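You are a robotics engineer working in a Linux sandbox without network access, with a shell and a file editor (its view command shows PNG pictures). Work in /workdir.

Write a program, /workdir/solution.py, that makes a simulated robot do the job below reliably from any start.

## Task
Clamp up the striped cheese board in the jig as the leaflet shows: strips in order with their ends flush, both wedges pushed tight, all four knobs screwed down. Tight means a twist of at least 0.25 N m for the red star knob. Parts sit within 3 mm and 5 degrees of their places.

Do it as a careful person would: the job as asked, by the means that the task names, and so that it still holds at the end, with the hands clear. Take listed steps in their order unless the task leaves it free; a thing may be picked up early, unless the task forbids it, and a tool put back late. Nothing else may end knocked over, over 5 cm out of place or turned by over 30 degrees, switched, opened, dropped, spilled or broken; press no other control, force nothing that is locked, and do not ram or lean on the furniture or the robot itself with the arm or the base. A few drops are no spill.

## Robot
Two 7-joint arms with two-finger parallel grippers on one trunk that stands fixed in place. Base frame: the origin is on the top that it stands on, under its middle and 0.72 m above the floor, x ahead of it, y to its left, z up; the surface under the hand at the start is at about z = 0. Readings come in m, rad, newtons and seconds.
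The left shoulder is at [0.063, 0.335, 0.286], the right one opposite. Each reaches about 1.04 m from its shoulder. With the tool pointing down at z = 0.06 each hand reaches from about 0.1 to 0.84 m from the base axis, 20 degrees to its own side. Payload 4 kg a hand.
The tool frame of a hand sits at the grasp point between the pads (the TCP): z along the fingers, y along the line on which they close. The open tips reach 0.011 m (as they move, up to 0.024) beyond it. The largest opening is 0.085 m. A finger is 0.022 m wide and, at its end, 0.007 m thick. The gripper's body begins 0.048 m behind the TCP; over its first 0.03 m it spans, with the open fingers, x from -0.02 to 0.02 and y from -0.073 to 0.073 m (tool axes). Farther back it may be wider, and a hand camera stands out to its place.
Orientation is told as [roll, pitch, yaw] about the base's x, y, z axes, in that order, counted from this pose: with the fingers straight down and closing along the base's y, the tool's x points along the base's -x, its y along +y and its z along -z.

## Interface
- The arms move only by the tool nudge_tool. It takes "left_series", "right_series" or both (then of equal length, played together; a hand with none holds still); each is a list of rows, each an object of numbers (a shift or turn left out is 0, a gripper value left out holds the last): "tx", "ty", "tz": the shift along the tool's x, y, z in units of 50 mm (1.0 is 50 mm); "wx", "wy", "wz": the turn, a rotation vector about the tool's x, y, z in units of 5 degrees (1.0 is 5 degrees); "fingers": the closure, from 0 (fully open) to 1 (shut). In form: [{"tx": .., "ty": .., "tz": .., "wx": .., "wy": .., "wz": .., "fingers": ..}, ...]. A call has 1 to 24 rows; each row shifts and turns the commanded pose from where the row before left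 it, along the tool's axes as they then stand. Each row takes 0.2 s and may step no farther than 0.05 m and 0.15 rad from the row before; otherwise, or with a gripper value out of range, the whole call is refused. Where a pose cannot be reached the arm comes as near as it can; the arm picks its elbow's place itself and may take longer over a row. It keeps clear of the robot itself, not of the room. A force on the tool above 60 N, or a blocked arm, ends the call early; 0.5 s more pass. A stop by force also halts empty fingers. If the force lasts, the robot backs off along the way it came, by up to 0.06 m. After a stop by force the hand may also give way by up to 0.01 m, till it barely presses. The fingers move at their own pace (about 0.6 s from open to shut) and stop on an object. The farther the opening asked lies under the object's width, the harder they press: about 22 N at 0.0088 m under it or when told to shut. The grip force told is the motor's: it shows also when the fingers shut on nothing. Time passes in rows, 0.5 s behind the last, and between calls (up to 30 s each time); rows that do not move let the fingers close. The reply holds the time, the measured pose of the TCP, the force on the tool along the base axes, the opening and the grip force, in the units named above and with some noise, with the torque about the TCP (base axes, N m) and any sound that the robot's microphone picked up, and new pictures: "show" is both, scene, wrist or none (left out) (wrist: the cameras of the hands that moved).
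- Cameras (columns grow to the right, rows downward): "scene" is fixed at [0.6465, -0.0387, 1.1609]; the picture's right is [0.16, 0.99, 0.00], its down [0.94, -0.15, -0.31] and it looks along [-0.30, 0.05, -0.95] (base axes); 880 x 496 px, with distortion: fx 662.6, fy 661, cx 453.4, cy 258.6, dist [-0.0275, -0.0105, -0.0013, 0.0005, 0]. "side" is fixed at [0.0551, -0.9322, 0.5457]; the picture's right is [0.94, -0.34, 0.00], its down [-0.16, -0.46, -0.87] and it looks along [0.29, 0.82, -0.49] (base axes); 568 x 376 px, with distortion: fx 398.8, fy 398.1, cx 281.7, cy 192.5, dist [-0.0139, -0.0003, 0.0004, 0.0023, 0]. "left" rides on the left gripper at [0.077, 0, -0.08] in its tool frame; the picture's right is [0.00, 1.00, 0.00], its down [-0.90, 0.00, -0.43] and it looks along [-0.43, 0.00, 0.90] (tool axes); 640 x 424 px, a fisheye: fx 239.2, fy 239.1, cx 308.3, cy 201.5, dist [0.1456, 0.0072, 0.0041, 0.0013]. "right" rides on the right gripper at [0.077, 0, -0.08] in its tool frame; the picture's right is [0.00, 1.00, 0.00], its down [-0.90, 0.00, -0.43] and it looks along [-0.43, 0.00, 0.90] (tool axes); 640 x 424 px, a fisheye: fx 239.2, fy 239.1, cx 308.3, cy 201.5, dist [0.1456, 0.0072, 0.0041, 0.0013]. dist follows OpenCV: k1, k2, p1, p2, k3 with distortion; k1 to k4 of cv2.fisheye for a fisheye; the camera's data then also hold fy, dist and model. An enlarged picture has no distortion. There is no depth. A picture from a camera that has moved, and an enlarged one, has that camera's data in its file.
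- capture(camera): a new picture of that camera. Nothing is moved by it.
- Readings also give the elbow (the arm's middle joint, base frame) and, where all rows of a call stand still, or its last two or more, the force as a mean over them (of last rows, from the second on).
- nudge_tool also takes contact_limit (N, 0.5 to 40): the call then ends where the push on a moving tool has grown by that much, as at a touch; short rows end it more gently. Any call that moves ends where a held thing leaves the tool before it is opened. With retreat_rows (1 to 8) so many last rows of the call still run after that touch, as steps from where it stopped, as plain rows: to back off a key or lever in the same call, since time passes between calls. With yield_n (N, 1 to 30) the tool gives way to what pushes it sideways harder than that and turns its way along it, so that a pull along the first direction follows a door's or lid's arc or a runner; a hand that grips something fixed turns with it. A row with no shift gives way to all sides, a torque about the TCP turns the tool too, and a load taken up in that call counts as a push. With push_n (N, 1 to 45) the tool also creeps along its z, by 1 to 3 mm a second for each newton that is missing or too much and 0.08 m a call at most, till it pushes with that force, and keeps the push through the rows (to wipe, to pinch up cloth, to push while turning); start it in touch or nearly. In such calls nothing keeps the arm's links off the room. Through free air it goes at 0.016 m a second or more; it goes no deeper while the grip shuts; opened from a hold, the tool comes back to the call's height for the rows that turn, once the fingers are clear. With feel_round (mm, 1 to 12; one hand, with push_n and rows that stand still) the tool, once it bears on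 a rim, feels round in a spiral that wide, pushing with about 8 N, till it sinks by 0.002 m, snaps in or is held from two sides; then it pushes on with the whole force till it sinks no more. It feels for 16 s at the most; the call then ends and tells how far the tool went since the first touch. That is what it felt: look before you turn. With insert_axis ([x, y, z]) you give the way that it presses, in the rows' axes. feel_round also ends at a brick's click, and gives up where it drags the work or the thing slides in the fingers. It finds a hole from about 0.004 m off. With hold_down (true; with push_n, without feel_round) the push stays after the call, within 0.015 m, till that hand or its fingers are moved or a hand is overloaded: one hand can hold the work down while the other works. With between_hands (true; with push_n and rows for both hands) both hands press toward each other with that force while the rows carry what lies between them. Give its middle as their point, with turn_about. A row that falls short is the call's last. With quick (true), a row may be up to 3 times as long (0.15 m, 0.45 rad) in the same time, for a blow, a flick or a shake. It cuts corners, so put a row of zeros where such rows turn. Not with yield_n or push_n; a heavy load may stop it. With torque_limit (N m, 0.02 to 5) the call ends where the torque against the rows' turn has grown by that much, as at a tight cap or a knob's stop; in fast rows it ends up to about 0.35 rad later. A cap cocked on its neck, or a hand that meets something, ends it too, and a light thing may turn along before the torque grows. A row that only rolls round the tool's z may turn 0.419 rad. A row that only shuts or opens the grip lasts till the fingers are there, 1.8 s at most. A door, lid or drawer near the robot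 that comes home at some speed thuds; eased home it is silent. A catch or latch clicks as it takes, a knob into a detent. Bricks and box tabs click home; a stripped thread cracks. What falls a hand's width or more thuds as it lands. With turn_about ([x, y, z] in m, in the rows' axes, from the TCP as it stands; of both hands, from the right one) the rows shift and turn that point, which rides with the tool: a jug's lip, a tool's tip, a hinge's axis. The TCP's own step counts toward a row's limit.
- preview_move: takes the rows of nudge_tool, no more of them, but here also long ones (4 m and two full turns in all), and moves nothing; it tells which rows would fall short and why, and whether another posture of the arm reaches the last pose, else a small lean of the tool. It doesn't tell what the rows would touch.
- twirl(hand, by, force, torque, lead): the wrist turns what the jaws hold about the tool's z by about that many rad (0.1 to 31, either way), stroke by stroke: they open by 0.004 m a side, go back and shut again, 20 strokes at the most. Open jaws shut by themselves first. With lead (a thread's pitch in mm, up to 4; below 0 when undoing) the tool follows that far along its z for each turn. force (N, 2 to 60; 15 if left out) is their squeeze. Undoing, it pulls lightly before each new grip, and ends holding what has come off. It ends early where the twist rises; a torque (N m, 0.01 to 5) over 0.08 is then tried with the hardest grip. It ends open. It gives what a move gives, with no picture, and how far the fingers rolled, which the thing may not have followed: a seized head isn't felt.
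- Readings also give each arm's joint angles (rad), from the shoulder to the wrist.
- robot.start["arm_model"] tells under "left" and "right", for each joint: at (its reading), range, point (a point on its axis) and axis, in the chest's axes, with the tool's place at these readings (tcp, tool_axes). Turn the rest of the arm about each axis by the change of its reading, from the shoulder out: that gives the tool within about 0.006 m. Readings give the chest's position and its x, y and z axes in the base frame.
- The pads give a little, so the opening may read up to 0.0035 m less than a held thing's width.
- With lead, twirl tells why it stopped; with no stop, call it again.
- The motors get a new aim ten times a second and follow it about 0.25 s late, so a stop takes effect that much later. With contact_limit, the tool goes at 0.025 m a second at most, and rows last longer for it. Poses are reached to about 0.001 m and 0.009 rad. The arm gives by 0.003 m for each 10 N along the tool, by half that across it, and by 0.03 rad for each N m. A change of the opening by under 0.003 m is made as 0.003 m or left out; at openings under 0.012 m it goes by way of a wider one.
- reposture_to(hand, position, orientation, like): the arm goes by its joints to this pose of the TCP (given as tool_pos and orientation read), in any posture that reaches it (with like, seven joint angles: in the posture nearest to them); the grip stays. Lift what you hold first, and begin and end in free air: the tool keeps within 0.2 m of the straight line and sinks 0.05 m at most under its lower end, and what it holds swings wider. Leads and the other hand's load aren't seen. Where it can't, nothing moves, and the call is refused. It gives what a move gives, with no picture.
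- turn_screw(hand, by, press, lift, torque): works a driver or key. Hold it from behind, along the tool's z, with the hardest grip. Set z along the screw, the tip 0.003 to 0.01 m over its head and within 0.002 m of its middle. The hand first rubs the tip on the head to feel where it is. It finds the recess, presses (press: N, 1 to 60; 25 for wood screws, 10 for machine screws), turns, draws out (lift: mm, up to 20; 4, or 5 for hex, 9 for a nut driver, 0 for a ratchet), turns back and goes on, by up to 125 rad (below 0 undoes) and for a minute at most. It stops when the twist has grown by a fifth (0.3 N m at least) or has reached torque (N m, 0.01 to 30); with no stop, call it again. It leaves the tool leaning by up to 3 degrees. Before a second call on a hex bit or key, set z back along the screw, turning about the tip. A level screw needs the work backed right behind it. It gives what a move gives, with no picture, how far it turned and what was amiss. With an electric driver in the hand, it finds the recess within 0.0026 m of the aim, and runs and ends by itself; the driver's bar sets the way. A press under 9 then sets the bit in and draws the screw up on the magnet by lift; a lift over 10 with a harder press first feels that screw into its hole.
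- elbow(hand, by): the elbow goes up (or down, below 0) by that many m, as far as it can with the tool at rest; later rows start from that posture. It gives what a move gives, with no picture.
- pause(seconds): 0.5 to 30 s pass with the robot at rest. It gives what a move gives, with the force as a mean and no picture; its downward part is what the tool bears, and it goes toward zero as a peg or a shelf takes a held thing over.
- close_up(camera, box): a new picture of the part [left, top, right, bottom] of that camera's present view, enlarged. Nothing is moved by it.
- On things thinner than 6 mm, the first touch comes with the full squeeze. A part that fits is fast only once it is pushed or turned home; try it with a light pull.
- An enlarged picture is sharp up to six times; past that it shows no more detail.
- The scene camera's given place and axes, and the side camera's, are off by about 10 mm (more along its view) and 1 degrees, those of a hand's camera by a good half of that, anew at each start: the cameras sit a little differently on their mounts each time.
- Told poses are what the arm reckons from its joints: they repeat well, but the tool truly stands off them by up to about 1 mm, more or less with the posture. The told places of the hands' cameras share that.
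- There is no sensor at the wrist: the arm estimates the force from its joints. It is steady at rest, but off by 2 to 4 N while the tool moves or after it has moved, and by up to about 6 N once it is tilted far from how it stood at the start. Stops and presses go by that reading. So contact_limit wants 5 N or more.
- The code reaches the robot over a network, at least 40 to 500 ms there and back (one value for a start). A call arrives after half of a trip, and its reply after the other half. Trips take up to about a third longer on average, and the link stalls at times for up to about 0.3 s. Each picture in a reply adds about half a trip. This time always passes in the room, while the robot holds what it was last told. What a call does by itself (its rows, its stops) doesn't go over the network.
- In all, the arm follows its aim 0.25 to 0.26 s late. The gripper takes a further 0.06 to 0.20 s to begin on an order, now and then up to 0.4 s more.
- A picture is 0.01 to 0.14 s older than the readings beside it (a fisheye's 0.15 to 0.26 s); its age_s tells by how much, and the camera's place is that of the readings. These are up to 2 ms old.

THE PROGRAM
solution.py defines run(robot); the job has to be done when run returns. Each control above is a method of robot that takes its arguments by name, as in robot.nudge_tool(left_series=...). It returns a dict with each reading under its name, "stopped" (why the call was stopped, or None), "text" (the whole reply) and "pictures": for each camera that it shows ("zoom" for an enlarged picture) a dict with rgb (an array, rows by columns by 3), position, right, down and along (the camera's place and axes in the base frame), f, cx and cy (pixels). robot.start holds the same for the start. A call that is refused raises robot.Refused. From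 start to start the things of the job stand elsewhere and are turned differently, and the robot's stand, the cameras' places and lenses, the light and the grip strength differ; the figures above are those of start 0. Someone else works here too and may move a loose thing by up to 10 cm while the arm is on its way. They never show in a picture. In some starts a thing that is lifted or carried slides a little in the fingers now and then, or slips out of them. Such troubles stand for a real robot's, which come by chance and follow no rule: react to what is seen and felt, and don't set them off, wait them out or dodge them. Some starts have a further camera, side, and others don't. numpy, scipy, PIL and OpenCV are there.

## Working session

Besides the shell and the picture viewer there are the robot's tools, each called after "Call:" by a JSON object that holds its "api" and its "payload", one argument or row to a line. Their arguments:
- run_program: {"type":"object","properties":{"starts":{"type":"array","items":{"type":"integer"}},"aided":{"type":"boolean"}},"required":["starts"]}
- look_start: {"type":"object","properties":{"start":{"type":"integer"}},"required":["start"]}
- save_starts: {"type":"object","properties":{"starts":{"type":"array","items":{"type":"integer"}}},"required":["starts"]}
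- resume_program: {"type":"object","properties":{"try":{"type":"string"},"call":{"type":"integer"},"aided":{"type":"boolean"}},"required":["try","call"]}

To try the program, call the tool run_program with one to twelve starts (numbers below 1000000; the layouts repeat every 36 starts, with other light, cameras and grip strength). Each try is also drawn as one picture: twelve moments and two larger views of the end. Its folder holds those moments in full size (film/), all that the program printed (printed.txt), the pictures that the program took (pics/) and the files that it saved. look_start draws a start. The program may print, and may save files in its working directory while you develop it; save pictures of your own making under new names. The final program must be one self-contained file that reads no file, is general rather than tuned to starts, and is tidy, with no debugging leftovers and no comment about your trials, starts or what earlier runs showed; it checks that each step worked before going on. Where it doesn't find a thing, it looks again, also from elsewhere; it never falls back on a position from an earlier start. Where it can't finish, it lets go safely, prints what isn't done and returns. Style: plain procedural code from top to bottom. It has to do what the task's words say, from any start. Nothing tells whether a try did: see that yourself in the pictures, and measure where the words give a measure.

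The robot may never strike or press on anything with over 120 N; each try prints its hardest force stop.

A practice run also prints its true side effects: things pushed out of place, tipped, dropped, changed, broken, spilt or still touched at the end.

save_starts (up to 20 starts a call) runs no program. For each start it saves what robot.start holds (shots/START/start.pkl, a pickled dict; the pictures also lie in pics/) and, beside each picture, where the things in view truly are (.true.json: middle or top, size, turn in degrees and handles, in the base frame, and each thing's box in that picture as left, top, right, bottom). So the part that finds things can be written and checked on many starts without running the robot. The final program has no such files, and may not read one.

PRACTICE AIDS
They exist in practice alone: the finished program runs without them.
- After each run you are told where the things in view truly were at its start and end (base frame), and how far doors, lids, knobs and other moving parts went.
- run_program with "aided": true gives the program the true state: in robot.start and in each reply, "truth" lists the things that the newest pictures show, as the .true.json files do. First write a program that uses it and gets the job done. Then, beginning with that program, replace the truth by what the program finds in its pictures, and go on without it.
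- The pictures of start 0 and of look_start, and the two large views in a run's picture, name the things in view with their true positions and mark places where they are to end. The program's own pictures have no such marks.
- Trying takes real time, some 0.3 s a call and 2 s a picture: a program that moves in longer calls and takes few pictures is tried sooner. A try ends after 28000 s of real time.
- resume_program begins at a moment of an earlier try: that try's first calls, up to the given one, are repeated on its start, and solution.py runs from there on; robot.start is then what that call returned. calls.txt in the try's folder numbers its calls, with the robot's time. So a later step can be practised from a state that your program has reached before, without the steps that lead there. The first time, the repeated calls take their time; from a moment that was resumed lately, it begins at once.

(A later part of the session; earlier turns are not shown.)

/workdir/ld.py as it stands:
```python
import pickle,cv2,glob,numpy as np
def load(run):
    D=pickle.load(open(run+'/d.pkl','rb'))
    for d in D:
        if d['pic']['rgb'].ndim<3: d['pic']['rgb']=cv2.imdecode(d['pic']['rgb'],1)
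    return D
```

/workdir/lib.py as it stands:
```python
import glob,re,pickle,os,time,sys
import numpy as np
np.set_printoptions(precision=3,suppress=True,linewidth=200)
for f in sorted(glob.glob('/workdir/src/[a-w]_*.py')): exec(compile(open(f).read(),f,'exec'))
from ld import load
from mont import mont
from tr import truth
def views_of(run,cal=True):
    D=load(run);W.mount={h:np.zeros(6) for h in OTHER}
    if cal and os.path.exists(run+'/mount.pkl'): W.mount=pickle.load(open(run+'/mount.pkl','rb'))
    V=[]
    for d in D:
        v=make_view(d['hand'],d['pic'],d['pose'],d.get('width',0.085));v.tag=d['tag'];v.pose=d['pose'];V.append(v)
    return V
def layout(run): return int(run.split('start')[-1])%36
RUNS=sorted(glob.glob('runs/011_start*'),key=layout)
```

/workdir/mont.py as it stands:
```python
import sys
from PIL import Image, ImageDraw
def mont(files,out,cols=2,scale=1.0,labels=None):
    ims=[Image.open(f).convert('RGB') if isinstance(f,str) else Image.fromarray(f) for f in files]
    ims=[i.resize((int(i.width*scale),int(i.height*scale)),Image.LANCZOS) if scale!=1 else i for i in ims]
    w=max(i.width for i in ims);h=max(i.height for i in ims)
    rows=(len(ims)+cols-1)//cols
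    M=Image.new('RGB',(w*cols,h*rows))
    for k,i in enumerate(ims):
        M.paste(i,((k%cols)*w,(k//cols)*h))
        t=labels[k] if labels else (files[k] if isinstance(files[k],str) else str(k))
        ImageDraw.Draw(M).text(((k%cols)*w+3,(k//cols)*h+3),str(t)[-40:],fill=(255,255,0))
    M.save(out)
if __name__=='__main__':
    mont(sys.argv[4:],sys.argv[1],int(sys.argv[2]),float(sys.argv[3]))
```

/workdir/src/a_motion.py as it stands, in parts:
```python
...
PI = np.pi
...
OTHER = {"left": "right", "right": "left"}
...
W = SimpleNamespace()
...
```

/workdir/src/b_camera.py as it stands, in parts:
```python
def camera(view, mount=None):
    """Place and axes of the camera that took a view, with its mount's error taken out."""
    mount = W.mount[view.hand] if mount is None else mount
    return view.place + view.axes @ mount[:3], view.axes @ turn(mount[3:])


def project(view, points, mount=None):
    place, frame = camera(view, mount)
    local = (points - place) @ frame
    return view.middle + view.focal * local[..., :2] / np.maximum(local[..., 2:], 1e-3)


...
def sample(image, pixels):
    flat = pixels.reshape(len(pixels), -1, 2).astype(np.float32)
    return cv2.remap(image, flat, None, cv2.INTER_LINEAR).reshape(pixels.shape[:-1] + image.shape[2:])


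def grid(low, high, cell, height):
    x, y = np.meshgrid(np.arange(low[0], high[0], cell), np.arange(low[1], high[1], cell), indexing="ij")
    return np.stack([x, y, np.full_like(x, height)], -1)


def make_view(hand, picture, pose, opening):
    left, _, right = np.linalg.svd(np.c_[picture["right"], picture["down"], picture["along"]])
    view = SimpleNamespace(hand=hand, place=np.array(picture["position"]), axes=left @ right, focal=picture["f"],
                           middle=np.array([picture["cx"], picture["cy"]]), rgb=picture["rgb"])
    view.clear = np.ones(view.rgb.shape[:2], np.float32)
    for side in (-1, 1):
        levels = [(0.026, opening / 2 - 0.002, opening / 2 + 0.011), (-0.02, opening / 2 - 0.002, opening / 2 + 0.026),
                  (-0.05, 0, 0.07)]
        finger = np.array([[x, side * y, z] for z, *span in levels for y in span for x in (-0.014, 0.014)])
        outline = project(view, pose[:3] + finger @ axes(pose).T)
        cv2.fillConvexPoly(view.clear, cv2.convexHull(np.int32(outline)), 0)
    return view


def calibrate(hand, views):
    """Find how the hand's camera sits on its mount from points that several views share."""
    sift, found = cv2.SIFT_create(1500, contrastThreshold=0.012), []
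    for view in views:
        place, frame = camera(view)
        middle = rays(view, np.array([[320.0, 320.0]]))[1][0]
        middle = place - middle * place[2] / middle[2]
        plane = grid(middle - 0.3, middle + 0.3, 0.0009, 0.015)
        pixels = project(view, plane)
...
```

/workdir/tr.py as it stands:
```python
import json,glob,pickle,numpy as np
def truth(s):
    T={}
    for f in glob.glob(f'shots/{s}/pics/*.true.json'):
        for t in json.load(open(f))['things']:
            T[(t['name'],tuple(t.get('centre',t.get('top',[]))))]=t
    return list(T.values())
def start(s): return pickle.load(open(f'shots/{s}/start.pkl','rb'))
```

```bash
cd /workdir && python3 - <<'EOF'
s=open('src/b_camera.py').read()
s=s[:s.index('def calibrate')]
s=s.replace("""    view.clear = np.ones""","""    logs = np.log(cv2.GaussianBlur(view.rgb.astype(np.float32), (0, 0), 0.7) + 25)
    view.tones = logs @ np.float32([[0.4, 1.5, 0.0], [0.4, -1.5, -1.0], [0.2, 0.0, 1.0]])
    view.clear = np.ones""")
open('src/b_camera.py','w').write(s.rstrip()+'\n')
EOF
cat > src/c_fit.py <<'EOF'


def frame(pose):
    """Axes of a thing at [x, y, z, yaw, pitch, roll]."""
    return Rotation.from_euler("ZYX", pose[3:]).as_matrix()


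def placed(pose, points):
    return pose[:3] + np.asarray(points) @ frame(pose).T


def rectangle(x0, x1, y0, y1):
    return np.array([[x0, y0], [x1, y0], [x1, y1], [x0, y1]])


def edges(corners, top, foot=None, sides=None):
    """Short pieces of a prism's rims: their two ends, and the way they must face to be seen."""
    pieces = []
    for i in range(len(corners)) if sides is None else sides:
        a, b = corners[i], corners[(i + 1) % len(corners)]
        length = np.linalg.norm(b - a)
        outward = [(b - a)[1] / length, (a - b)[0] / length, 0]
        count = max(2, round(length / 0.025))
        for k in range(count):
            p, q = a + (b - a) * (k + 0.12) / count, a + (b - a) * (k + 0.88) / count
            pieces.append([[*p, top], [*q, top], [0, 0, 1]])
            if foot is not None:
                pieces.append([[*p, foot], [*q, foot], outward])
    return np.array(pieces)


def profiles(view, pieces, pose, reach):
    """For each piece in sight: its middle, its normal in the picture and the contrast along that normal."""
    ends = placed(pose, pieces[:, :2])
    sight = camera(view)[0] - ends.mean(1)
    facing = np.sum(pieces[:, 2] @ frame(pose).T * sight, 1) / np.linalg.norm(sight, axis=1) > 0.12
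    pixels = project(view, ends)
    along = pixels[:, 1] - pixels[:, 0]
    normals = along[:, ::-1] * [1, -1] / (np.linalg.norm(along, axis=1, keepdims=True) + 1e-9)
    line = pixels[:, :1] + along[:, None] * np.linspace(0, 1, 9)[:, None]
    seen = facing & (sample(view.clear, line).min(1) > 0.99)
    comb = line[:, :, None] + normals[:, None, None] * np.arange(-reach - 1, reach + 1.1, 0.5)[:, None]
    tones = sample(view.tones, np.clip(comb, 0, len(view.tones) - 1)).mean(1)
    contrast = np.linalg.norm(tones[:, 4:] - tones[:, :-4], axis=2)
    return pieces[seen, :2].mean(1), normals[seen], contrast[seen]


def match(views, pieces, pose, spread):
    """One round of the fit: the pose within the spread that lays most rims on edges, and those edges."""
    nearest = min(np.linalg.norm(camera(view)[0] - pose[:3]) / view.focal for view in views)
    size = np.abs(pieces[:, :2]).max()
    reach = int(np.clip((2.2 * spread[:3].max() + size * spread[3:].max()) / nearest, 4, 60))
    found, slopes = [], []
    for view in views:
        points, normals, contrast = profiles(view, pieces, pose, reach)
        pixels = project(view, placed(pose, points))
        slopes.append(np.stack([np.sum((project(view, placed(pose + 0.01 * step, points)) - pixels) * normals, 1)
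                                for step in np.diag(spread)], 1) * 100)
        found.append((view, points, normals, pixels, contrast))
    slopes, contrast = np.concatenate(slopes), np.concatenate([item[4] for item in found])
    if len(slopes) < 8:
        return pose, 0.0, []
    crest = contrast / (contrast + 0.12) * (contrast / (cv2.dilate(contrast, np.ones((1, 7))) + 1e-6)) ** 2
    rows, dice = np.arange(len(slopes)), np.random.default_rng(0)
    best, width = np.zeros((1, 6)), 1.0
    for blur in (0.2, 0.12, 0.06, 0.03, 0.0, 0.0):
        soft = cv2.GaussianBlur(cv2.dilate(crest, np.ones((1, 1 + 2 * int(blur * reach)))), (0, 1), 1 + blur * reach)
        tries = np.r_[best, best[dice.integers(len(best), size=1500)] + dice.normal(0, width, (1500, 6))]
        spots = np.clip(np.rint(2 * (tries @ slopes.T + reach)), 0, 4 * reach).astype(int)
        merit = soft[rows, spots].mean(1) - 0.004 * np.sum(tries ** 2, 1)
        best, width = tries[np.argsort(-merit)[:25]], width * 0.5
    change = best[0]
    offsets = np.arange(-reach, reach + 0.1, 0.5)
    for tolerance in (1.5, 1.0, 1.0):
        peak = np.argmax(crest * np.exp(-0.5 * ((offsets - (slopes @ change)[:, None]) / 2.5) ** 2), 1)
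        peak = np.clip(peak, 1, 4 * reach - 1)
        before, at, after = (contrast[rows, peak + k] for k in (-1, 0, 1))
        shift = offsets[peak] + np.clip(0.25 * (after - before) / np.maximum(2 * at - before - after, 1e-6), -0.5, 0.5)
        weight = crest[rows, peak] / (1 + ((shift - slopes @ change) / tolerance) ** 2)
        change = np.linalg.solve(slopes.T * weight @ slopes + 0.3 * np.eye(6), slopes.T @ (weight * shift))
    links, first = [], 0
    for view, points, normals, pixels, _ in found:
        part = slice(first, first + len(points))
        links.append((view, points, normals, pixels + normals * shift[part, None], weight[part]))
        first += len(points)
    return pose + change * spread, float(weight.mean()), links


def fit(views, pieces, pose, spread):
    """Pose of a thing from a guess, how well its rims lie on edges (0 to 1), and those edges."""
    spread = np.array(spread, float)
    pose = match(views, pieces, np.array(pose, float), spread)[0]
    return match(views, pieces, pose, spread * 0.35)
EOF
cat > src/d_jig.py <<'EOF'


def jig_edges():
    fence, rail = rectangle(-0.0975, 0.0975, 0.1125, 0.15), rectangle(-0.0975, 0.0975, -0.1495, -0.1223)
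    stop, floor = rectangle(0.0805, 0.0975, -0.049, 0.1125), rectangle(-0.0975, 0.0975, -0.1223, 0.1125)
    return np.concatenate([edges(fence, TOP, FLOOR, [0]), edges(fence, TOP, None, [1, 2, 3]),
                           edges(rail, TOP, FLOOR, [2]), edges(rail, TOP, None, [0, 1, 3]),
                           edges(stop, 0.030, FLOOR, [0, 3]), edges(stop, 0.030, None, [1]),
                           edges(floor, FLOOR, None, [3])])


def calibrate(hand, views, jig):
    """Find together where the jig stands and how the hand's camera sits on its mount."""
    pieces = jig_edges()

    def misses(values, links):
        pose = np.r_[values[6:8], 0, values[8], 0, 0]
        return np.concatenate([np.sqrt(weight) * np.sum((project(view, placed(pose, points), values[:6]) - pixels) * normals, 1)
                               for view, points, normals, pixels, weight in links] + [values[:6] * 60])

    values = np.r_[W.mount[hand], jig[[0, 1, 3]]]
    for spread in ([0.009, 0.009, 0.008, 0.015, 0.008, 0.008], [0.002, 0.002, 0.002, 0.005, 0.005, 0.005]):
        fits = [fit([view], pieces, jig, spread) for view in views]
        links = [link for _, quality, found in fits if quality > 0.2 for link in found]
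        if len(links) < 3:
            return None
        for tolerance in (3.0, 0.7):
            values = least_squares(misses, values, args=(links,), loss="cauchy", f_scale=tolerance, x_scale=0.001).x
        W.mount[hand], jig = values[:6], np.r_[values[6:8], 0, values[8], 0, 0]
    W.dbg=(fits,np.median(np.abs(misses(values,links))))
    return jig
FLOOR,TOP=0.018,0.037
EOF
cat > t.py <<'EOF'
from lib import *
JJ=pickle.load(open('J.pkl','rb'))
for run in RUNS:
    V=views_of(run,False);out={}
    for h in OTHER:
        t=time.time()
        j=calibrate(h,[v for v in V if v.hand==h and v.tag[:3] in('cal',)],np.r_[0.347,JJ[layout(run)][2],0,0,0,0]);t=time.time()-t
        if j is None: print(layout(run),h,'none');continue
        out[h]=j
        print(layout(run),h,np.round(j[[0,1,3]]*1000,1),np.round(W.mount[h]*1000,1),np.round([f[1] for f in W.dbg[0]],2),round(W.dbg[1],2),np.round(np.std([f[0] for f in W.dbg[0]],0)*1000,1),round(t,1))
    pickle.dump(W.mount,open(run+'/mount.pkl','wb'));pickle.dump(out,open(run+'/jig.pkl','wb'))
EOF
python3 t.py
```

```text
1 left [347.3  21.1  -7.3] [ 1.2 -0.   5.7  8.5  0.5 13.8] [0.54 0.57 0.54 0.51] 0.48 [0.3 0.2 0.4 1.6 2.5 5. ] 0.3
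1 right [349.4  20.   20.3] [ -4.9  -0.8   5.4  -4.   15.7 -21.3] [0.6  0.6  0.67 0.66] 0.33 [0.3 0.2 0.3 0.9 3.4 1.3] 0.3
4 left [345.5  20.2  10.6] [  2.2  -5.4   7.    4.2   2.8 -19.5] [0.57 0.6  0.56 0.59] 0.41 [0.3 0.3 0.5 1.1 3.7 6.3] 0.3
4 right [348.5  20.3  37.5] [  0.1   0.4  -1.8  -4.2  20.8 -35.2] [0.5  0.53 0.64 0.6 ] 0.42 [0.3 0.2 0.3 1.6 3.  3.8] 0.3
7 left [347.7  18.8 -32. ] [ 3.8 -5.4 10.8 -2.5 -5.  29.3] [0.64 0.64 0.64 0.64] 0.35 [0.2 0.2 0.4 1.5 2.4 2.3] 0.3
7 right [348.   20.1  21.1] [  2.5   4.4   1.9   6.    1.2 -28.7] [0.48 0.47 0.56 0.53] 0.42 [0.2 0.2 0.5 2.2 4.  5.2] 0.3
8 left [348.4  17.9 -17.6] [-0.8 -1.2 -7.2 -3.7 -2.1 22.5] [0.59 0.62 0.6  0.61] 0.38 [0.4 0.1 0.4 2.1 1.7 4.2] 0.3
8 right [346.6  21.   17.7] [ -4.3   0.6 -11.7  10.3   0.3 -20.8] [0.54 0.54 0.61 0.59] 0.42 [0.4 0.3 0.3 1.5 5.7 2.7] 0.4
9 left [348.3  20.5 -16.7] [-3.7 -2.  -3.   7.5 -7.8 14.9] [0.6  0.62 0.6  0.6 ] 0.4 [0.2 0.1 0.3 1.2 1.4 3. ] 0.3
9 right [346.   17.9  -2.3] [  3.1  -1.7  -1.5 -13.1   0.1   0.4] [0.53 0.56 0.61 0.59] 0.41 [0.4 0.2 0.2 1.  5.5 4.7] 0.3
12 left [348.3 419.7  -4.8] [ 1.  -0.   5.1  2.8  5.3 -3. ] [0.48 0.5  0.51 0.54] 0.49 [0.3 0.2 0.6 1.7 2.  5.7] 0.4
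12 right [350.3 417.5  -8.4] [-5.4 -4.   4.3 -2.7  1.9 -3.4] [0.69 0.68 0.67 0.69] 0.26 [0.4 0.4 0.5 2.2 1.  1.1] 0.2
16 left [349.2  70.3  -7.9] [-3.2  1.1 -9.1 -5.7  1.6 10.2] [0.58 0.6  0.59 0.59] 0.42 [0.2 0.1 0.4 1.3 1.5 5.3] 0.3
16 right [347.1  68.7   9. ] [ -2.8   2.4   8.1   1.7  -1.8 -16.6] [0.59 0.59 0.66 0.62] 0.38 [0.3 0.2 0.3 1.1 4.3 1.4] 0.3
17 left [350.4  19.8 -32. ] [  4.2   0.9 -18.8  -9.  -12.7  26.1] [0.65 0.65 0.66 0.67] 0.41 [0.1 0.2 0.5 1.  2.6 1.7] 0.3
17 right [347.9  18.3  14.3] [ 0.4 -8.5 -7.3 -5.2 -2.3 -3.6] [0.6  0.57 0.65 0.65] 0.34 [0.2 0.1 0.4 0.3 3.1 1.7] 0.3
19 left [347.6  68.7  -2.8] [ -4.2  -1.7  -0.1  -1.1 -10.3  -2.8] [0.66 0.66 0.67 0.66] 0.36 [0.7 0.1 0.3 1.  1.2 3. ] 0.4
19 right [349.1  70.   12.3] [ -4.5  -0.1   0.3 -11.1   7.9  -0.4] [0.53 0.54 0.6  0.58] 0.38 [0.2 0.2 0.3 0.7 3.9 3.5] 0.3
26 left [348.7  19.1 -22.5] [  0.9  -0.7  -3.5   2.2 -11.7  23.4] [0.62 0.65 0.63 0.63] 0.38 [0.1 0.1 0.5 1.3 1.5 3.5] 0.4
26 right [347.   21.1  14.7] [  3.5  -5.1 -11.5 -10.4  -4.9 -17.2] [0.43 0.46 0.52 0.48] 0.52 [0.3 0.5 0.8 1.  1.4 4.7] 0.4
28 left [349.5  19.1 -20.6] [-10.3   2.2   0.   -2.3  -7.3  25. ] [0.56 0.59 0.58 0.57] 0.46 [0.7 0.3 0.6 1.4 1.5 4.4] 0.4
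28 right [347.   20.4   5.3] [ -2.    2.6 -13.9  -1.3  10.9  -3.6] [0.55 0.57 0.64 0.62] 0.46 [0.8 0.3 0.4 2.  4.4 2.9] 0.4
34 left [348.3 518.9   8.1] [ 2.3  4.6 -3.8 -0.3 -1.9 -3. ] [0.6  0.62 0.65 0.65] 0.36 [0.1 0.1 0.3 0.8 2.  3.4] 0.4
34 right none
```

```bash
cd /workdir && cat > t.py <<'EOF'
from lib import *
JJ=pickle.load(open('J.pkl','rb'))
for run in RUNS:
    V=views_of(run,False);out={}
    for h in OTHER:
        t=time.time();j0=np.r_[0.347,JJ[layout(run)][2],0,0,0,0]
        j=calibrate(h,[v for v in V if v.hand==h and v.tag[:3] in('cal','sv') and np.linalg.norm(v.place[:2]-j0[:2])<0.33],j0);t=time.time()-t
        if j is None: print(layout(run),h,'none');continue
        out[h]=j
        print(layout(run),h,np.round(j[[0,1,3]]*1000,1),np.round(W.mount[h]*1000,1),np.round([f[1] for f in W.dbg[0]],1),round(W.dbg[1],2),np.round(np.std([f[0] for f in W.dbg[0]],0)*1000,1),round(t,1))
    pickle.dump(W.mount,open(run+'/mount.pkl','wb'));pickle.dump(out,open(run+'/jig.pkl','wb'))
EOF
python3 t.py
cat >> lib.py <<'EOF'
def draw(view,pieces,pose,img=None,col=(255,0,255),k=1):
    img=cv2.resize(view.rgb,None,fx=k,fy=k,interpolation=cv2.INTER_CUBIC) if img is None else img
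    ends=placed(pose,pieces[:,:2]);sight=camera(view)[0]-ends.mean(1)
    ok=np.sum(pieces[:,2]@frame(pose).T*sight,1)>0
    for a,b in (project(view,ends)[ok]+0.5)*k-0.5:
        if np.abs([a,b]).max()<1e4: cv2.line(img,tuple(np.int32(a*16)),tuple(np.int32(b*16)),col,1,cv2.LINE_AA,4)
    return img
EOF
python3 - <<'EOF'
from lib import *
run=RUNS[2];V=views_of(run);j=pickle.load(open(run+'/jig.pkl','rb'))['left']
mont([draw(V[i],jig_edges(),j,k=2)[150:1150,50:1230] for i in (1,4)],'v/a.png',2,0.8)
EOF
```

```text
1 left [347.2  21.   -1.7] [ 0.8 -1.2  5.1  5.   3.6  9.2] [0.5 0.6 0.5 0.5 0.5 0.6 0.5 0.6] 0.48 [0.8 0.5 0.7 2.  3.3 3.4] 0.6
1 right [349.2  20.   -3.6] [-4.5 -0.3  5.5 -2.3  7.   0.6] [0.6 0.6 0.7 0.7 0.7] 0.39 [0.3 0.5 0.6 1.2 4.2 5.1] 0.4
4 left [345.4  20.1  -3.4] [ 2.  -4.7  6.9  6.5 -0.3 -5.7] [0.6 0.6 0.6 0.6 0.6 0.6 0.5 0.7] 0.42 [0.5 0.3 0.8 1.6 2.8 5.2] 0.5
4 right [348.7  20.3  -3.1] [ 1.9  1.5 -1.5 -1.1  3.4  1.9] [0.5 0.5 0.6 0.6 0.6] 0.48 [0.4 0.6 0.7 1.7 5.2 7.5] 0.4
7 left [347.5  18.9  -4.7] [ 2.5 -4.9 10.6 -0.9  7.5  4.3] [0.6 0.6 0.6 0.6 0.7 0.7 0.6 0.7] 0.38 [0.6 0.6 0.8 1.9 2.2 3.6] 0.5
7 right [347.9  20.1  -2.5] [ 3.4  5.1  2.   8.  -8.8 -7.5] [0.5 0.5 0.6 0.5 0.5 0.5] 0.46 [0.3 0.7 0.8 2.1 5.  6.3] 0.4
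8 left [348.3  17.9  -0.8] [-1.1 -1.3 -7.7 -4.2  4.2  6.9] [0.6 0.6 0.6 0.6 0.6 0.6 0.6 0.7] 0.41 [0.7 0.4 0.4 2.  2.1 4.2] 0.5
8 right [346.4  21.   -0.4] [ -3.4   1.4 -11.7  12.8  -7.3  -5. ] [0.5 0.5 0.6 0.6 0.6 0.5] 0.43 [1.2 0.6 0.6 2.  5.3 2.1] 0.4
9 left [348.1  20.5  -0.1] [-4.  -2.1 -3.3  7.1 -2.1 -0.2] [0.6 0.6 0.6 0.6 0.6 0.7 0.7] 0.38 [0.4 0.3 0.5 1.3 2.7 3.6] 0.5
9 right [346.   17.8  -8. ] [  3.   -1.4  -1.4 -12.1  -1.6   6.5] [0.5 0.6 0.6 0.6 0.6] 0.41 [0.4 0.3 0.2 1.9 4.9 5.4] 0.4
12 left [348.2 419.5  -0.8] [ 1.5 -0.2  4.9  2.   4.4 -8.2] [0.5 0.5 0.5 0.5 0.5 0.5 0.5 0.6 0.4 0.6] 0.49 [0.7 0.8 0.8 1.9 2.8 4.2] 0.7
12 right none
16 left [349.1  70.2   2. ] [-3.1  0.1 -9.5 -8.5  4.3  0.7] [0.6 0.6 0.6 0.6 0.6 0.6 0.7] 0.44 [0.7 0.5 0.9 1.6 2.5 4.4] 0.4
16 right [347.   68.6  -5.3] [-2.8  2.6  8.2  2.5 -6.4 -3.1] [0.6 0.6 0.7 0.6 0.6] 0.39 [0.3 0.3 0.4 1.3 4.7 3.9] 0.3
17 left [350.3  20.    1.8] [  3.2  -0.  -19.3 -11.5   0.1  -5.5] [0.7 0.7 0.7 0.7 0.7 0.7 0.6 0.7] 0.36 [0.4 0.6 0.6 1.2 2.4 2.7] 0.5
17 right [347.8  18.3  -4.8] [ 0.7 -8.4 -7.3 -4.8 -8.7 14.5] [0.6 0.6 0.7 0.7 0.7] 0.36 [0.3 0.3 0.4 1.2 4.  4.1] 0.3
19 left [347.6  68.7  -2.2] [-4.8 -2.2 -0.5 -2.9 -8.4 -2.6] [0.7 0.7 0.7 0.7 0.7 0.7 0.6 0.7] 0.39 [0.8 0.6 0.7 1.5 1.9 2. ] 0.4
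19 right [348.9  70.   -7.1] [ -3.9  -0.1   0.2 -11.1   0.1  17.6] [0.5 0.5 0.6 0.6 0.6] 0.42 [0.2 0.4 0.5 1.2 4.3 5.4] 0.2
26 left [348.7  19.2  -1.2] [-0.3 -1.3 -3.9 -0.1 -1.9  4.2] [0.6 0.7 0.6 0.6 0.6 0.7 0.6 0.7] 0.39 [0.5 0.4 0.8 1.7 2.3 3.3] 0.4
26 right [346.9  20.9  -3.9] [  4.4  -5.5 -11.6 -11.7 -12.4  -0.5] [0.4 0.5 0.5 0.5 0.5 0.4] 0.57 [0.6 0.5 0.9 2.3 4.  5.7] 0.3
28 left [349.6  19.2   0.4] [-10.9   0.8  -0.7  -7.4   1.    5. ] [0.6 0.6 0.6 0.6 0.6 0.6 0.6 0.7] 0.52 [0.9 0.7 0.8 2.  2.7 4.2] 0.6
28 right [346.9  20.4  -2.1] [ -1.2   2.2 -14.1  -2.7   6.6   2.2] [0.6 0.6 0.6 0.6 0.6 0.6] 0.46 [0.9 0.5 0.6 2.6 4.2 4.7] 0.5
34 left [348.2 519.2  -1.8] [ 2.8  4.1 -3.9 -1.6 -6.   5.5] [0.6 0.6 0.7 0.7 0.6 0.7 0.6 0.6 0.5 0.6] 0.34 [0.4 0.5 0.6 1.6 2.6 3.1] 0.5
34 right none
```

View /workdir/v/a.png

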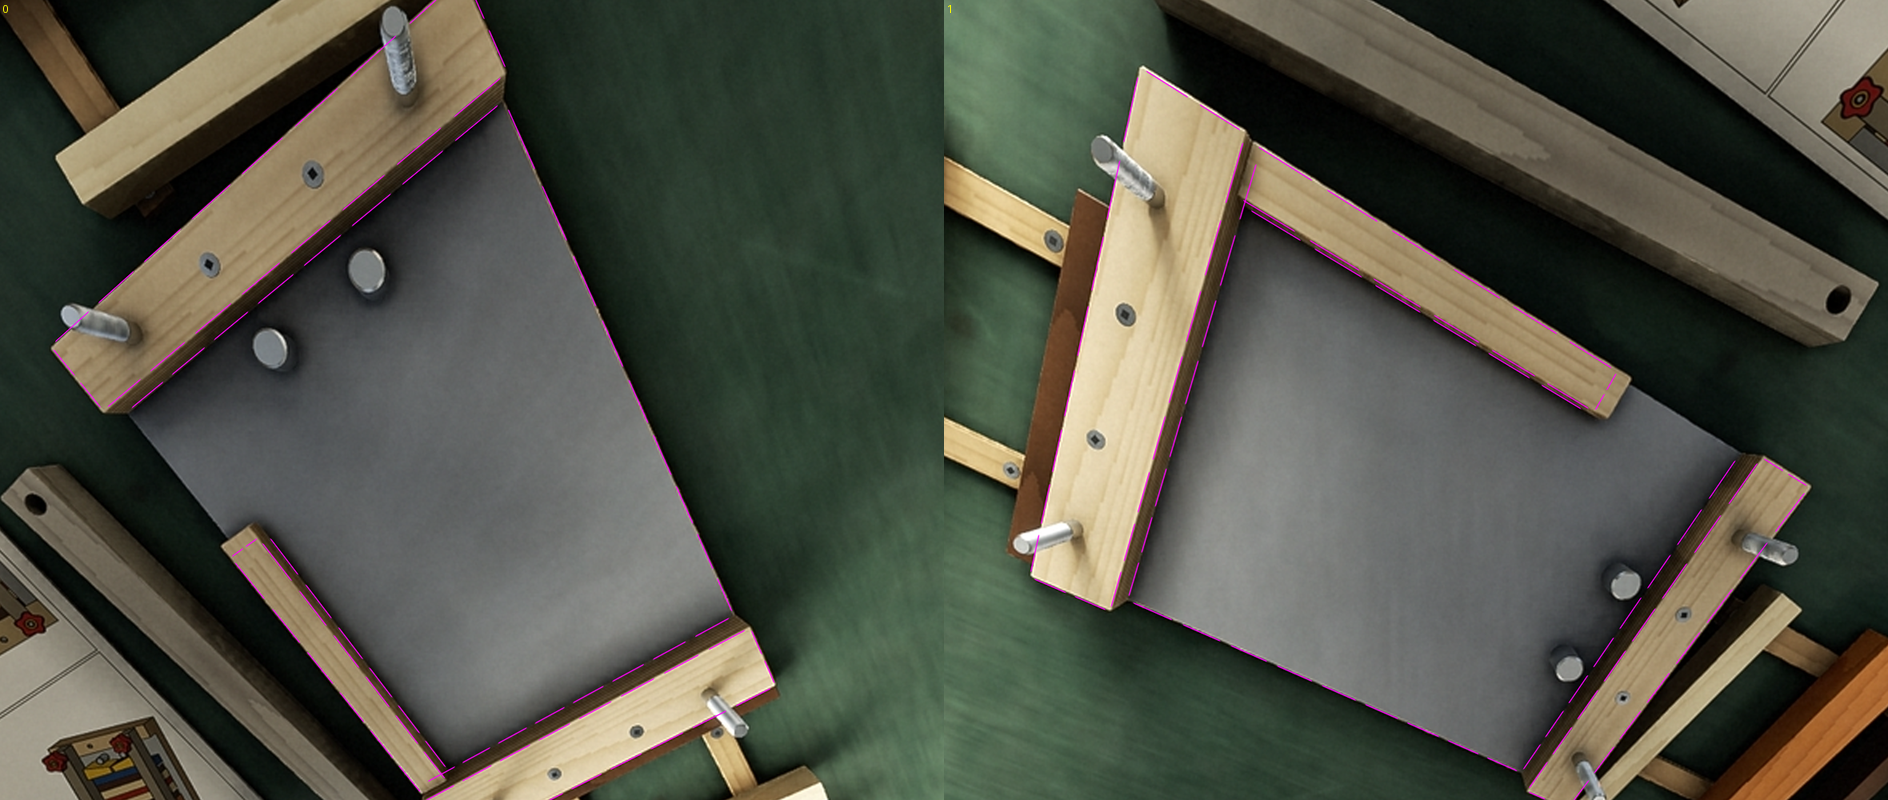

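```bash
cd /workdir && cat > t.py <<'EOF'
from lib import *
import lib
names='x0 x1 fin fout rin rout sin send stop floor top'.split()
d0=np.array([-0.0975,0.0975,0.1125,0.15,-0.1223,-0.1495,0.080,-0.054,0.030,0.018,0.037])
def model(d):
    x0,x1,fin,fout,rin,rout,sin,send,st,FL,TP=d
    fence, rail = rectangle(x0,x1,fin,fout), rectangle(x0,x1,rout,rin)
    stop, floor = rectangle(sin,x1,send,fin), rectangle(x0,x1,rin,fin)
    return np.concatenate([edges(fence, TP, FL, [0]), edges(fence, TP, None, [1, 2, 3]),edges(rail, TP, FL, [2]), edges(rail, TP, None, [0, 1, 3]),
       edges(stop, st, FL, [0, 3]), edges(stop, st, None, [1]),edges(floor, FL, None, [3])])
data=[]
for run in RUNS:
    V=views_of(run);J=pickle.load(open(run+'/jig.pkl','rb'))
    for h in J: data.append([h,W.mount[h].copy(),J[h],[v for v in V if v.hand==h and v.tag[:3] in('cal','sv') and np.linalg.norm(v.place[:2]-J[h][:2])<0.33]])
    for v in V: del v.rgb
d=d0.copy()
for it in range(3):
    P=model(d);M=P[:,:2].mean(1);dM=np.stack([(model(d+1e-5*e)[:,:2].mean(1)-M)/1e-5 for e in np.eye(len(d))],-1)
    H=np.zeros((len(d),)*2);g=np.zeros(len(d));yaw=[]
    for h,m,j,VV in data:
        W.mount={h:m};A=[];r=[];n=len(VV)
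        for k,v in enumerate(VV):
            _,q,L=fit([v],P,j,[.002,.002,.002,.005,.005,.005])
            for view,pts,nor,pix,w in L:
                idx=[np.argmin(np.abs(M-p).sum(1)) for p in pts]
                def f(x): return np.sqrt(w)*np.sum((project(view,placed(j+np.r_[x[6:8],0,x[8],0,0]+x[9:15],pts+dM[idx]@x[15:]),m+x[:6])-pix)*nor,1)
                r0=f(np.zeros(15+len(d)));Jc=np.stack([(f(1e-5*e)-r0)/1e-5 for e in np.eye(15+len(d))],1)
                B=np.zeros((len(r0),9+6*n+len(d)));B[:,:9]=Jc[:,:9];B[:,9+6*k:15+6*k]=Jc[:,9:15];B[:,-len(d):]=Jc[:,15:];A.append(B);r.append(r0)
        A=np.concatenate(A);r=np.concatenate(r);pri=np.r_[[1e2]*9,np.tile([3e6,3e6,3e6,5e5,5e5,5e5],n),[0]*len(d)];x=np.zeros(A.shape[1])
        for _ in range(4):
            w=1/(1+((r+A@x)/0.4)**2);N=A.T*w@A+np.diag(pri);x=-np.linalg.solve(N+1e-3*np.eye(len(N)),A.T@(w*r))
        b=A.T@(w*r);k=-len(d);S=np.linalg.solve(N[:k,:k],np.c_[N[:k,k:],b[:k]])
        H+=N[k:,k:]-N[k:,:k]@S[:,:-1];g+=b[k:]-N[k:,:k]@S[:,-1];yaw.append(j[3]+x[8])
    C=np.zeros((3,len(d)));C[0,:2]=1;C[1,[3,5]]=1;C[2,9]=1
    t=np.array([0,0,0.018]);H+=C.T@C*1e12;g+=C.T@(C@d-t)*1e12
    d=d-np.linalg.solve(H,g);print(dict(zip(names,np.round(d*1000,2).tolist())),np.mean(yaw),np.std(yaw))
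EOF
python3 t.py
```

```text
{'x0': -98.32, 'x1': 98.32, 'fin': 112.16, 'fout': 150.51, 'rin': -122.22, 'rout': -150.51, 'sin': 80.21, 'send': -56.0, 'stop': 29.34, 'floor': 18.0, 'top': 36.12} -0.0010939920973987484 0.0017134470940688075
{'x0': -98.34, 'x1': 98.34, 'fin': 112.12, 'fout': 150.51, 'rin': -122.17, 'rout': -150.51, 'sin': 80.2, 'send': -56.12, 'stop': 29.25, 'floor': 18.0, 'top': 36.06} -0.0009917296507867207 0.0016899048358560906
{'x0': -98.34, 'x1': 98.34, 'fin': 112.12, 'fout': 150.51, 'rin': -122.17, 'rout': -150.51, 'sin': 80.19, 'send': -56.13, 'stop': 29.24, 'floor': 18.0, 'top': 36.05} -0.0009886925922645094 0.0016943095405552722
```

```bash
cd /workdir && python3 - <<'EOF'
s=open('src/d_jig.py').read()
s=s.replace("rectangle(-0.0975, 0.0975, 0.1125, 0.15), rectangle(-0.0975, 0.0975, -0.1495, -0.1223)","rectangle(-0.0983, 0.0983, 0.1121, 0.1505), rectangle(-0.0983, 0.0983, -0.1505, -0.1222)")
s=s.replace("rectangle(0.0805, 0.0975, -0.049, 0.1125), rectangle(-0.0975, 0.0975, -0.1223, 0.1125)","rectangle(0.0802, 0.0983, -0.056, 0.1121), rectangle(-0.0983, 0.0983, -0.1222, 0.1121)")
s=s.replace("0.030,","0.0293,").replace("0.018,0.037","0.018,0.036")
open('src/d_jig.py','w').write(s)
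EOF
cat >> lib.py <<'EOF'
def tparts(s):
    out=[]
    for t in truth(s):
        k=t['name'].split()[0] if 'strip' in t['name'] else t['name'].split()[1]
        a=np.radians(t['yaw'])+(PI/2 if t['size'][1]>t['size'][0] else 0);L,w=sorted(t['size'][:2])[::-1];h=t['size'][2]
        if t['tilt']>60: w,h=h,w
        out.append(SimpleNamespace(kind=k,pose=np.r_[t['centre'],a,0,0],size=(L,w,h),tilt=t['tilt']))
    return out
EOF
cat > t.py <<'EOF'
from lib import *
JJ=pickle.load(open('J.pkl','rb'));C=[];E=[]
for run in RUNS:
    V=views_of(run,False);out={};white={}
    for h in OTHER:
        j0=np.r_[0.347,JJ[layout(run)][2],0,0,0,0];VV=[v for v in V if v.hand==h and v.tag[:3] in('cal','sv') and np.linalg.norm(v.place[:2]-j0[:2])<0.33]
        j=calibrate(h,VV,j0)
        if j is None: continue
        out[h]=j;g=grid([-0.06,-0.07],[0.05,0.08],0.005,0.018)
        cs=np.array([np.median(sample(v.rgb,project(v,placed(j,g))).reshape(-1,3),0) for v in VV[:4]]);white[h]=np.median(cs/cs.mean(1,keepdims=True),0)
        print(layout(run),h,j[[0,1,3]]*1000,white[h],cs.mean(1))
    pickle.dump(W.mount,open(run+'/mount.pkl','wb'));pickle.dump(out,open(run+'/jig.pkl','wb'));pickle.dump(white,open(run+'/white.pkl','wb'))
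    for p in tparts(layout(run)):
        L,w,hh=p.size;pc=edges(rectangle(-L/2,L/2,-w/2,w/2),hh/2,-hh/2)
        g=grid([-L*.4,-w*.2],[L*.4,w*.21],0.002,hh/2)
        for i,v in enumerate(V):
            if v.hand not in out: continue
            px=project(v,placed(p.pose,g));s=camera(v)[0]-p.pose[:3]
            if sample(v.clear,px).min()<1 or s[2]/np.linalg.norm(s)<0.8: continue
            C.append((p.kind,layout(run),v.hand,v.tag,np.median(sample(v.rgb,px).reshape(-1,3),0),white[v.hand]))
            if v.tag[:2]=='b ' and np.linalg.norm(v.pose[:2]-p.pose[:2])<0.003 and p.kind!='wedge':
                g0=p.pose+np.random.normal(0,1,6)*[.003,.003,.002,.03,0,0]
                q,sc,_=fit([V[i-1],v],pc,g0,[.004,.004,.003,.04,.04,.1]);E.append((p.kind,layout(run),p.tilt,sc,q-p.pose))
    for h in out:
        for v in V:
            if v.hand==h and v.tag=='sv':
                for k,P in(('pine',[0,0.125,0.036]),('rail',[0.03,0.165,0.006]),('mat',[-0.15,0.0,0]),('mat',[0.12,0.25,0]),('mat',[0.25,-0.25,0]),('floor',[0,0,0.018])):
                    px=project(v,placed(out[h],grid(np.array(P)-0.004,np.array(P)+0.004,0.002,P[2])))
                    if sample(v.clear,px).min()==1:C.append((k,layout(run),h,v.tag,np.median(sample(v.rgb,px).reshape(-1,3),0),white[h]))
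pickle.dump(C,open('C.pkl','wb'))
for k in set(e[0] for e in E):
    e=np.array([x[4] for x in E if x[0]==k])*1000;sc=[x[3] for x in E if x[0]==k];print(k,len(e),'mean',e.mean(0).round(1),'sd',e.std(0).round(1),'max',np.abs(e).max(0).round(1),np.percentile(sc,[0,10,50]).round(2))
EOF
python3 t.py; python3 -c "import matplotlib; print(matplotlib.__version__)"
```

```text
1 left [347.611  21.145  -1.11 ] [0.964 1.004 1.033] [128.333 153.    148.    146.667]
1 right [349.564  20.202  -3.069] [0.969 1.011 1.02 ] [171.333 165.    171.167 169.   ]
4 left [345.638  20.344  -3.434] [1.055 1.002 0.943] [142.    141.667 134.667 129.667]
4 right [349.064  20.643  -2.359] [1.047 1.007 0.946] [136.333 140.333 149.    129.   ]
7 left [347.796  19.053  -3.342] [0.985 1.008 1.008] [104.    108.    115.333 109.333]
7 right [348.43   20.376  -2.456] [0.955 1.012 1.032] [107.667 107.667 101.667 106.   ]
8 left [348.637  18.032   0.155] [0.991 1.004 1.005] [187.333 191.167 189.667 199.   ]
8 right [346.843  21.215  -0.605] [0.975 0.999 1.026] [177.333 182.    187.333 176.667]
9 left [348.358  20.6     0.111] [0.971 1.002 1.027] [143.    147.333 141.667 161.667]
9 right [346.232  18.298  -6.394] [0.981 0.997 1.021] [166.667 178.333 163.667 172.333]
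12 left [348.314 419.519  -1.426] [0.958 0.987 1.054] [167.167 172.667 162.333 178.167]
16 left [349.286  70.329   3.197] [0.915 0.984 1.101] [121.667 119.    127.    121.   ]
16 right [347.331  68.973  -3.892] [0.907 0.986 1.108] [122.667 130.    125.667 125.5  ]
17 left [350.447  20.093   2.142] [1.018 1.013 0.968] [144.    141.667 143.167 138.333]
17 right [348.141  18.556  -4.839] [1.025 1.016 0.959] [113.167 125.333 127.    122.   ]
19 left [347.91   68.84   -1.313] [0.959 1.006 1.036] [147.167 169.    169.    159.333]
19 right [349.304  70.196  -6.65 ] [0.983 1.009 1.009] [147.667 149.333 153.667 148.5  ]
26 left [349.012  19.377  -0.055] [0.962 0.979 1.058] [123.    119.667 126.667 137.   ]
26 right [347.611  21.131  -2.831] [0.92  0.997 1.082] [128.333 128.333 118.333 132.333]
28 left [350.006  19.297   1.36 ] [0.966 0.994 1.041] [118.     97.333 103.667 108.667]
28 right [347.44   20.678  -1.059] [0.951 0.994 1.054] [107.333 117.667 110.667 118.667]
34 left [348.45  519.444  -1.409] [0.96  1.011 1.029] [205.333 198.    212.667 223.667]
walnut 38 mean [ 0.5 -0.2 -0.8 -1.1 -4.1 -3.8] sd [ 1.1  0.9  0.9  8.4 23.  22.5] max [ 2.9  2.1  3.2 43.7 70.2 56.2] [0.47 0.58 0.68]
caul 23 mean [ 0.3 -0.9  2.6 -0.8 -1.8 -2.5] sd [ 0.9  2.6  1.8  5.3 11.7 27.3] max [ 2.1  7.1  6.8 11.6 29.7 78.3] [0.58 0.67 0.79]
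cherry 9 mean [-0.4 -0.3  0.1 -0.7 -6.5 12.8] sd [ 0.7  0.9  0.7  4.9  8.3 26.1] max [ 1.6  1.8  1.4 12.7 23.3 81.8] [0.46 0.58 0.7 ]
bar 8 mean [-0.1 -0.9 -0.5 -3.1 15.2 50. ] sd [  1.4   1.7   0.4   6.3  30.8 145. ] max [  2.5   5.2   1.2  16.5  61.7 415.7] [0.4  0.51 0.67]
maple 31 mean [ 0.2 -0.2 -0.2 -0.8 -4.   3.5] sd [ 1.1  0.7  1.2  5.8 17.1 20.7] max [ 2.8  2.   3.2 10.8 46.5 46.6] [0.5  0.56 0.68]
padauk 13 mean [ -0.3  -0.5  -0.6   0.2  -8.3 -10.7] sd [ 1.2  1.1  0.8  5.6 13.2 36.9] max [ 2.6  3.   2.1 11.6 36.  82.9] [0.47 0.49 0.57]Traceback (most recent call last):
  File "<string>", line 1, in <module>
    import matplotlib; print(matplotlib.__version__)
    ^^^^^^^^^^^^^^^^^
ModuleNotFoundError: No module named 'matplotlib'
```

```bash
cd /workdir && cat > t2.py <<'EOF'
from lib import *
C=pickle.load(open('C.pkl','rb'))
col={'walnut':(150,90,50),'maple':(255,255,200),'padauk':(255,40,30),'cherry':(255,150,40),'bar':(60,110,255),'wedge':(255,255,0),'caul':(150,150,150),'pine':(255,100,255),'rail':(0,255,255),'mat':(0,200,80),'floor':(90,90,200)}
ims=[]
for mode in range(3):
    im=np.zeros((640,640,3),np.uint8)
    for k,s,h,tag,c,w in C:
        c=c/w;l=np.log(c+8);a,b,L=l[0]-l[1],l[1]-l[2],l.mean()
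        x,y=[(a,b),(a,(L-4.5)),(b,(L-4.5))][mode]
        cv2.circle(im,(int(200+x*280),int(400-y*280)),2,col[k],-1)
    for t in np.arange(-0.5,1.6,0.5):
        cv2.line(im,(int(200+t*280),395),(int(200+t*280),405),(255,255,255));cv2.line(im,(195,int(400-t*280)),(205,int(400-t*280)),(255,255,255))
    ims.append(im)
mont(ims,'v/a.png',3,labels=['a,b','a,L','b,L'])
for k in col:
    X=np.array([np.log(c/w+8) for kk,s,h,t,c,w in C if kk==k]);X=np.c_[X[:,0]-X[:,1],X[:,1]-X[:,2],X.mean(1)]
    print(k,len(X),np.percentile(X,[2,50,98],axis=0).T.round(2).tolist())
EOF
python3 t2.py
```

```text
walnut 339 [[0.19, 0.33, 0.42], [0.21, 0.31, 0.45], [3.93, 4.66, 5.24]]
maple 308 [[-0.0, 0.05, 0.12], [-0.0, 0.12, 0.26], [5.02, 5.45, 5.57]]
padauk 150 [[0.33, 0.86, 1.16], [0.23, 0.34, 0.42], [4.14, 4.72, 5.3]]
cherry 80 [[0.25, 0.48, 0.54], [0.55, 0.69, 0.75], [4.47, 4.69, 5.11]]
bar 49 [[-0.53, -0.44, -0.31], [-0.47, -0.39, -0.22], [4.42, 4.75, 5.1]]
wedge 144 [[0.1, 0.17, 0.24], [0.76, 1.06, 1.21], [4.63, 4.84, 5.16]]
caul 173 [[0.05, 0.09, 0.12], [0.09, 0.15, 0.19], [4.58, 4.87, 5.29]]
pine 70 [[0.02, 0.07, 0.12], [0.02, 0.16, 0.21], [5.24, 5.35, 5.57]]
rail 75 [[-0.29, -0.18, 0.44], [0.05, 0.2, 0.49], [3.48, 4.17, 5.3]]
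mat 151 [[-0.3, -0.22, 0.85], [0.05, 0.18, 0.3], [3.62, 4.51, 5.38]]
floor 51 [[-0.01, -0.0, 0.01], [-0.01, 0.0, 0.01], [4.69, 5.03, 5.47]]
```

View /workdir/v/a.png

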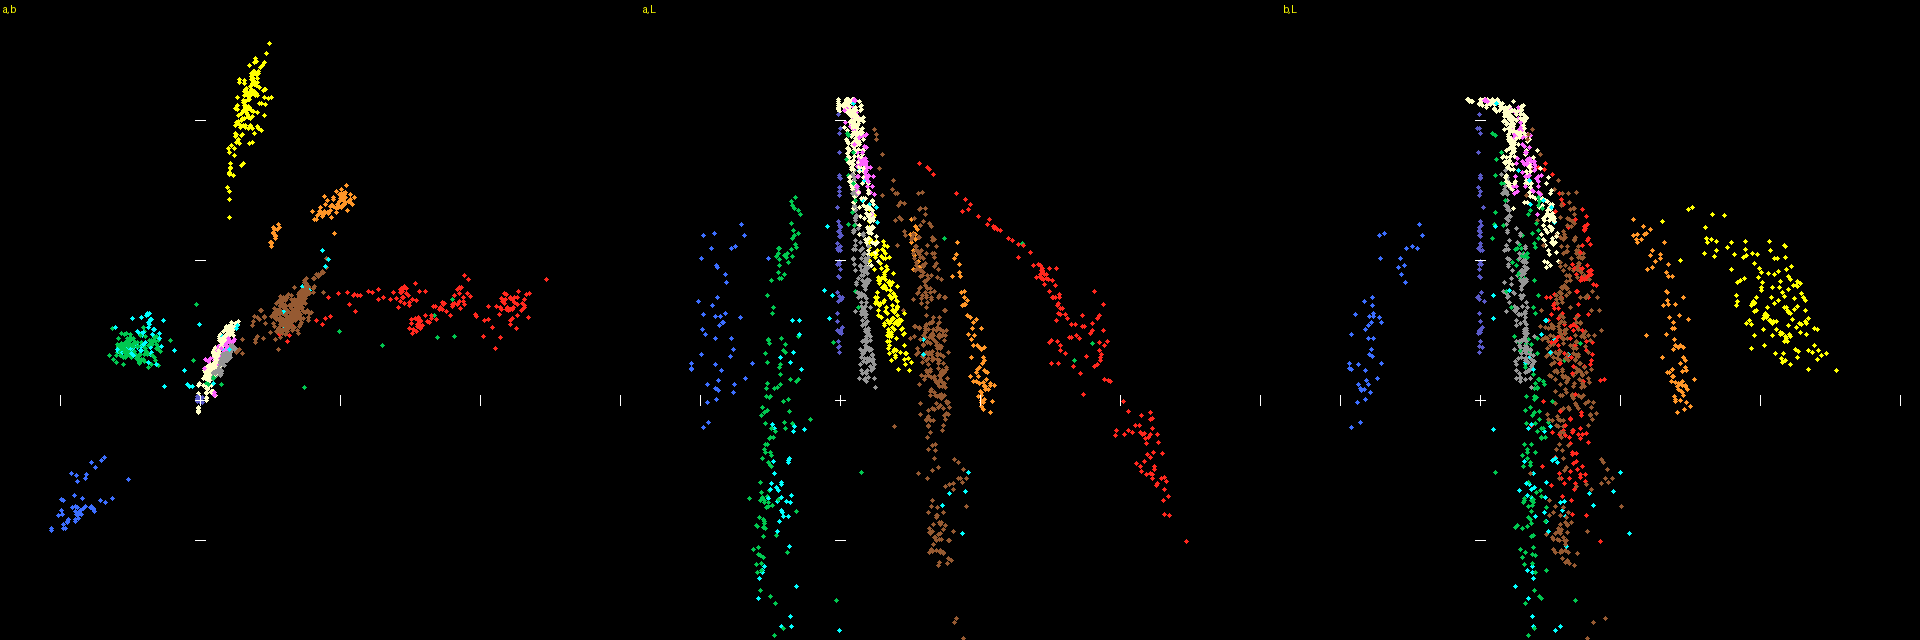

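```bash
cd /workdir && cat > src/e_colour.py <<'EOF'


# For each colour: brightness, red over green, green over blue (logarithms, after white balance).
COLOURS = {
    "mat": [(3.0, -0.2, 0.12), (3.6, -0.27, 0.17), (4.5, -0.23, 0.19), (5.3, -0.15, 0.15)],
    "grey": [(5.35, 0.0, 0.0), (5.55, -0.06, -0.1)],
    "pale": [(4.2, 0.09, 0.16), (5.0, 0.09, 0.19), (5.4, 0.05, 0.14), (5.57, 0.02, 0.02)],
    "walnut": [(3.9, 0.36, 0.33), (4.7, 0.33, 0.31), (5.25, 0.22, 0.25), (5.5, 0.22, 0.3)],
    "red": [(4.1, 1.1, 0.33), (4.7, 0.85, 0.3), (5.0, 0.68, 0.3), (5.3, 0.4, 0.25)],
    "cherry": [(4.5, 0.5, 0.71), (5.1, 0.34, 0.62), (5.3, 0.22, 0.55)],
    "yellow": [(4.0, 0.2, 1.0), (4.65, 0.21, 1.1), (5.1, 0.12, 0.88), (5.3, 0.04, 0.65)],
    "blue": [(4.4, -0.47, -0.42), (5.1, -0.42, -0.27)],
}
HUE = {name: i for i, name in enumerate(COLOURS)}


def hues(view, points):
    """How far each point's colour agrees with each of the known colours; all zero where it is not in sight."""
    pixels = project(view, points)
    logs = np.log(sample(view.rgb, pixels) / W.white[view.hand] + 8, dtype=np.float32)
    light, red, green = logs.mean(-1), logs[..., 0] - logs[..., 1], logs[..., 1] - logs[..., 2]
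    shares = []
    for table in COLOURS.values():
        levels, reds, greens = np.transpose(table)
        a, b = np.interp(light, levels, reds), np.interp(light, levels, greens)
        shares.append(1 / (1 + ((red - a) ** 2 + (green - b) ** 2) / (0.07 + 0.1 * np.hypot(a, b)) ** 2) ** 3)
    shares = np.stack(shares, -1)
    return np.float32(shares / shares.sum(-1, keepdims=True) * (sample(view.clear, pixels) > 0.99)[..., None])


def fused_hues(views, points):
    """The colours at these points over several views, the steepest counting most."""
    total = 0
    for view in views:
        sight = camera(view)[0] - points
        steep = sight[..., 2] / np.linalg.norm(sight, axis=-1)
        total = total + hues(view, points) * np.float32(np.clip(steep - 0.6, 0, 1) ** 2)[..., None]
    return total / np.maximum(total.sum(-1, keepdims=True), 1e-4)
EOF
cat >> lib.py <<'EOF'
PAL=np.array([(0,90,50),(110,110,140),(255,255,200),(130,75,40),(255,0,0),(255,150,40),(255,255,0),(60,110,255)])
def setup(run):
    V=views_of(run);W.white=pickle.load(open(run+'/white.pkl','rb'));W.jig=pickle.load(open(run+'/jig.pkl','rb'))
    for h in OTHER: W.white.setdefault(h,W.white['left']);W.jig.setdefault(h,W.jig['left'])
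    return V
EOF
cat > t.py <<'EOF'
from lib import *
ims=[]
for run in [RUNS[i] for i in (0,2,3,5,6,8)]:
    V=setup(run);j=W.jig['left'];t=time.time()
    G=grid([0.04,j[1]-0.75],[0.78,j[1]+0.56],0.002,0.022)
    F=fused_hues([v for v in V if v.tag=='sv'],G);print(time.time()-t)
    ims.append(np.uint8(F@PAL)[::-1,::-1])
mont(ims,'v/a.png',2,1.4)
EOF
python3 t.py
```

```text
1.2085344791412354
1.1390407085418701
1.8586149215698242
1.5390243530273438
1.0071122646331787
1.076364517211914
```

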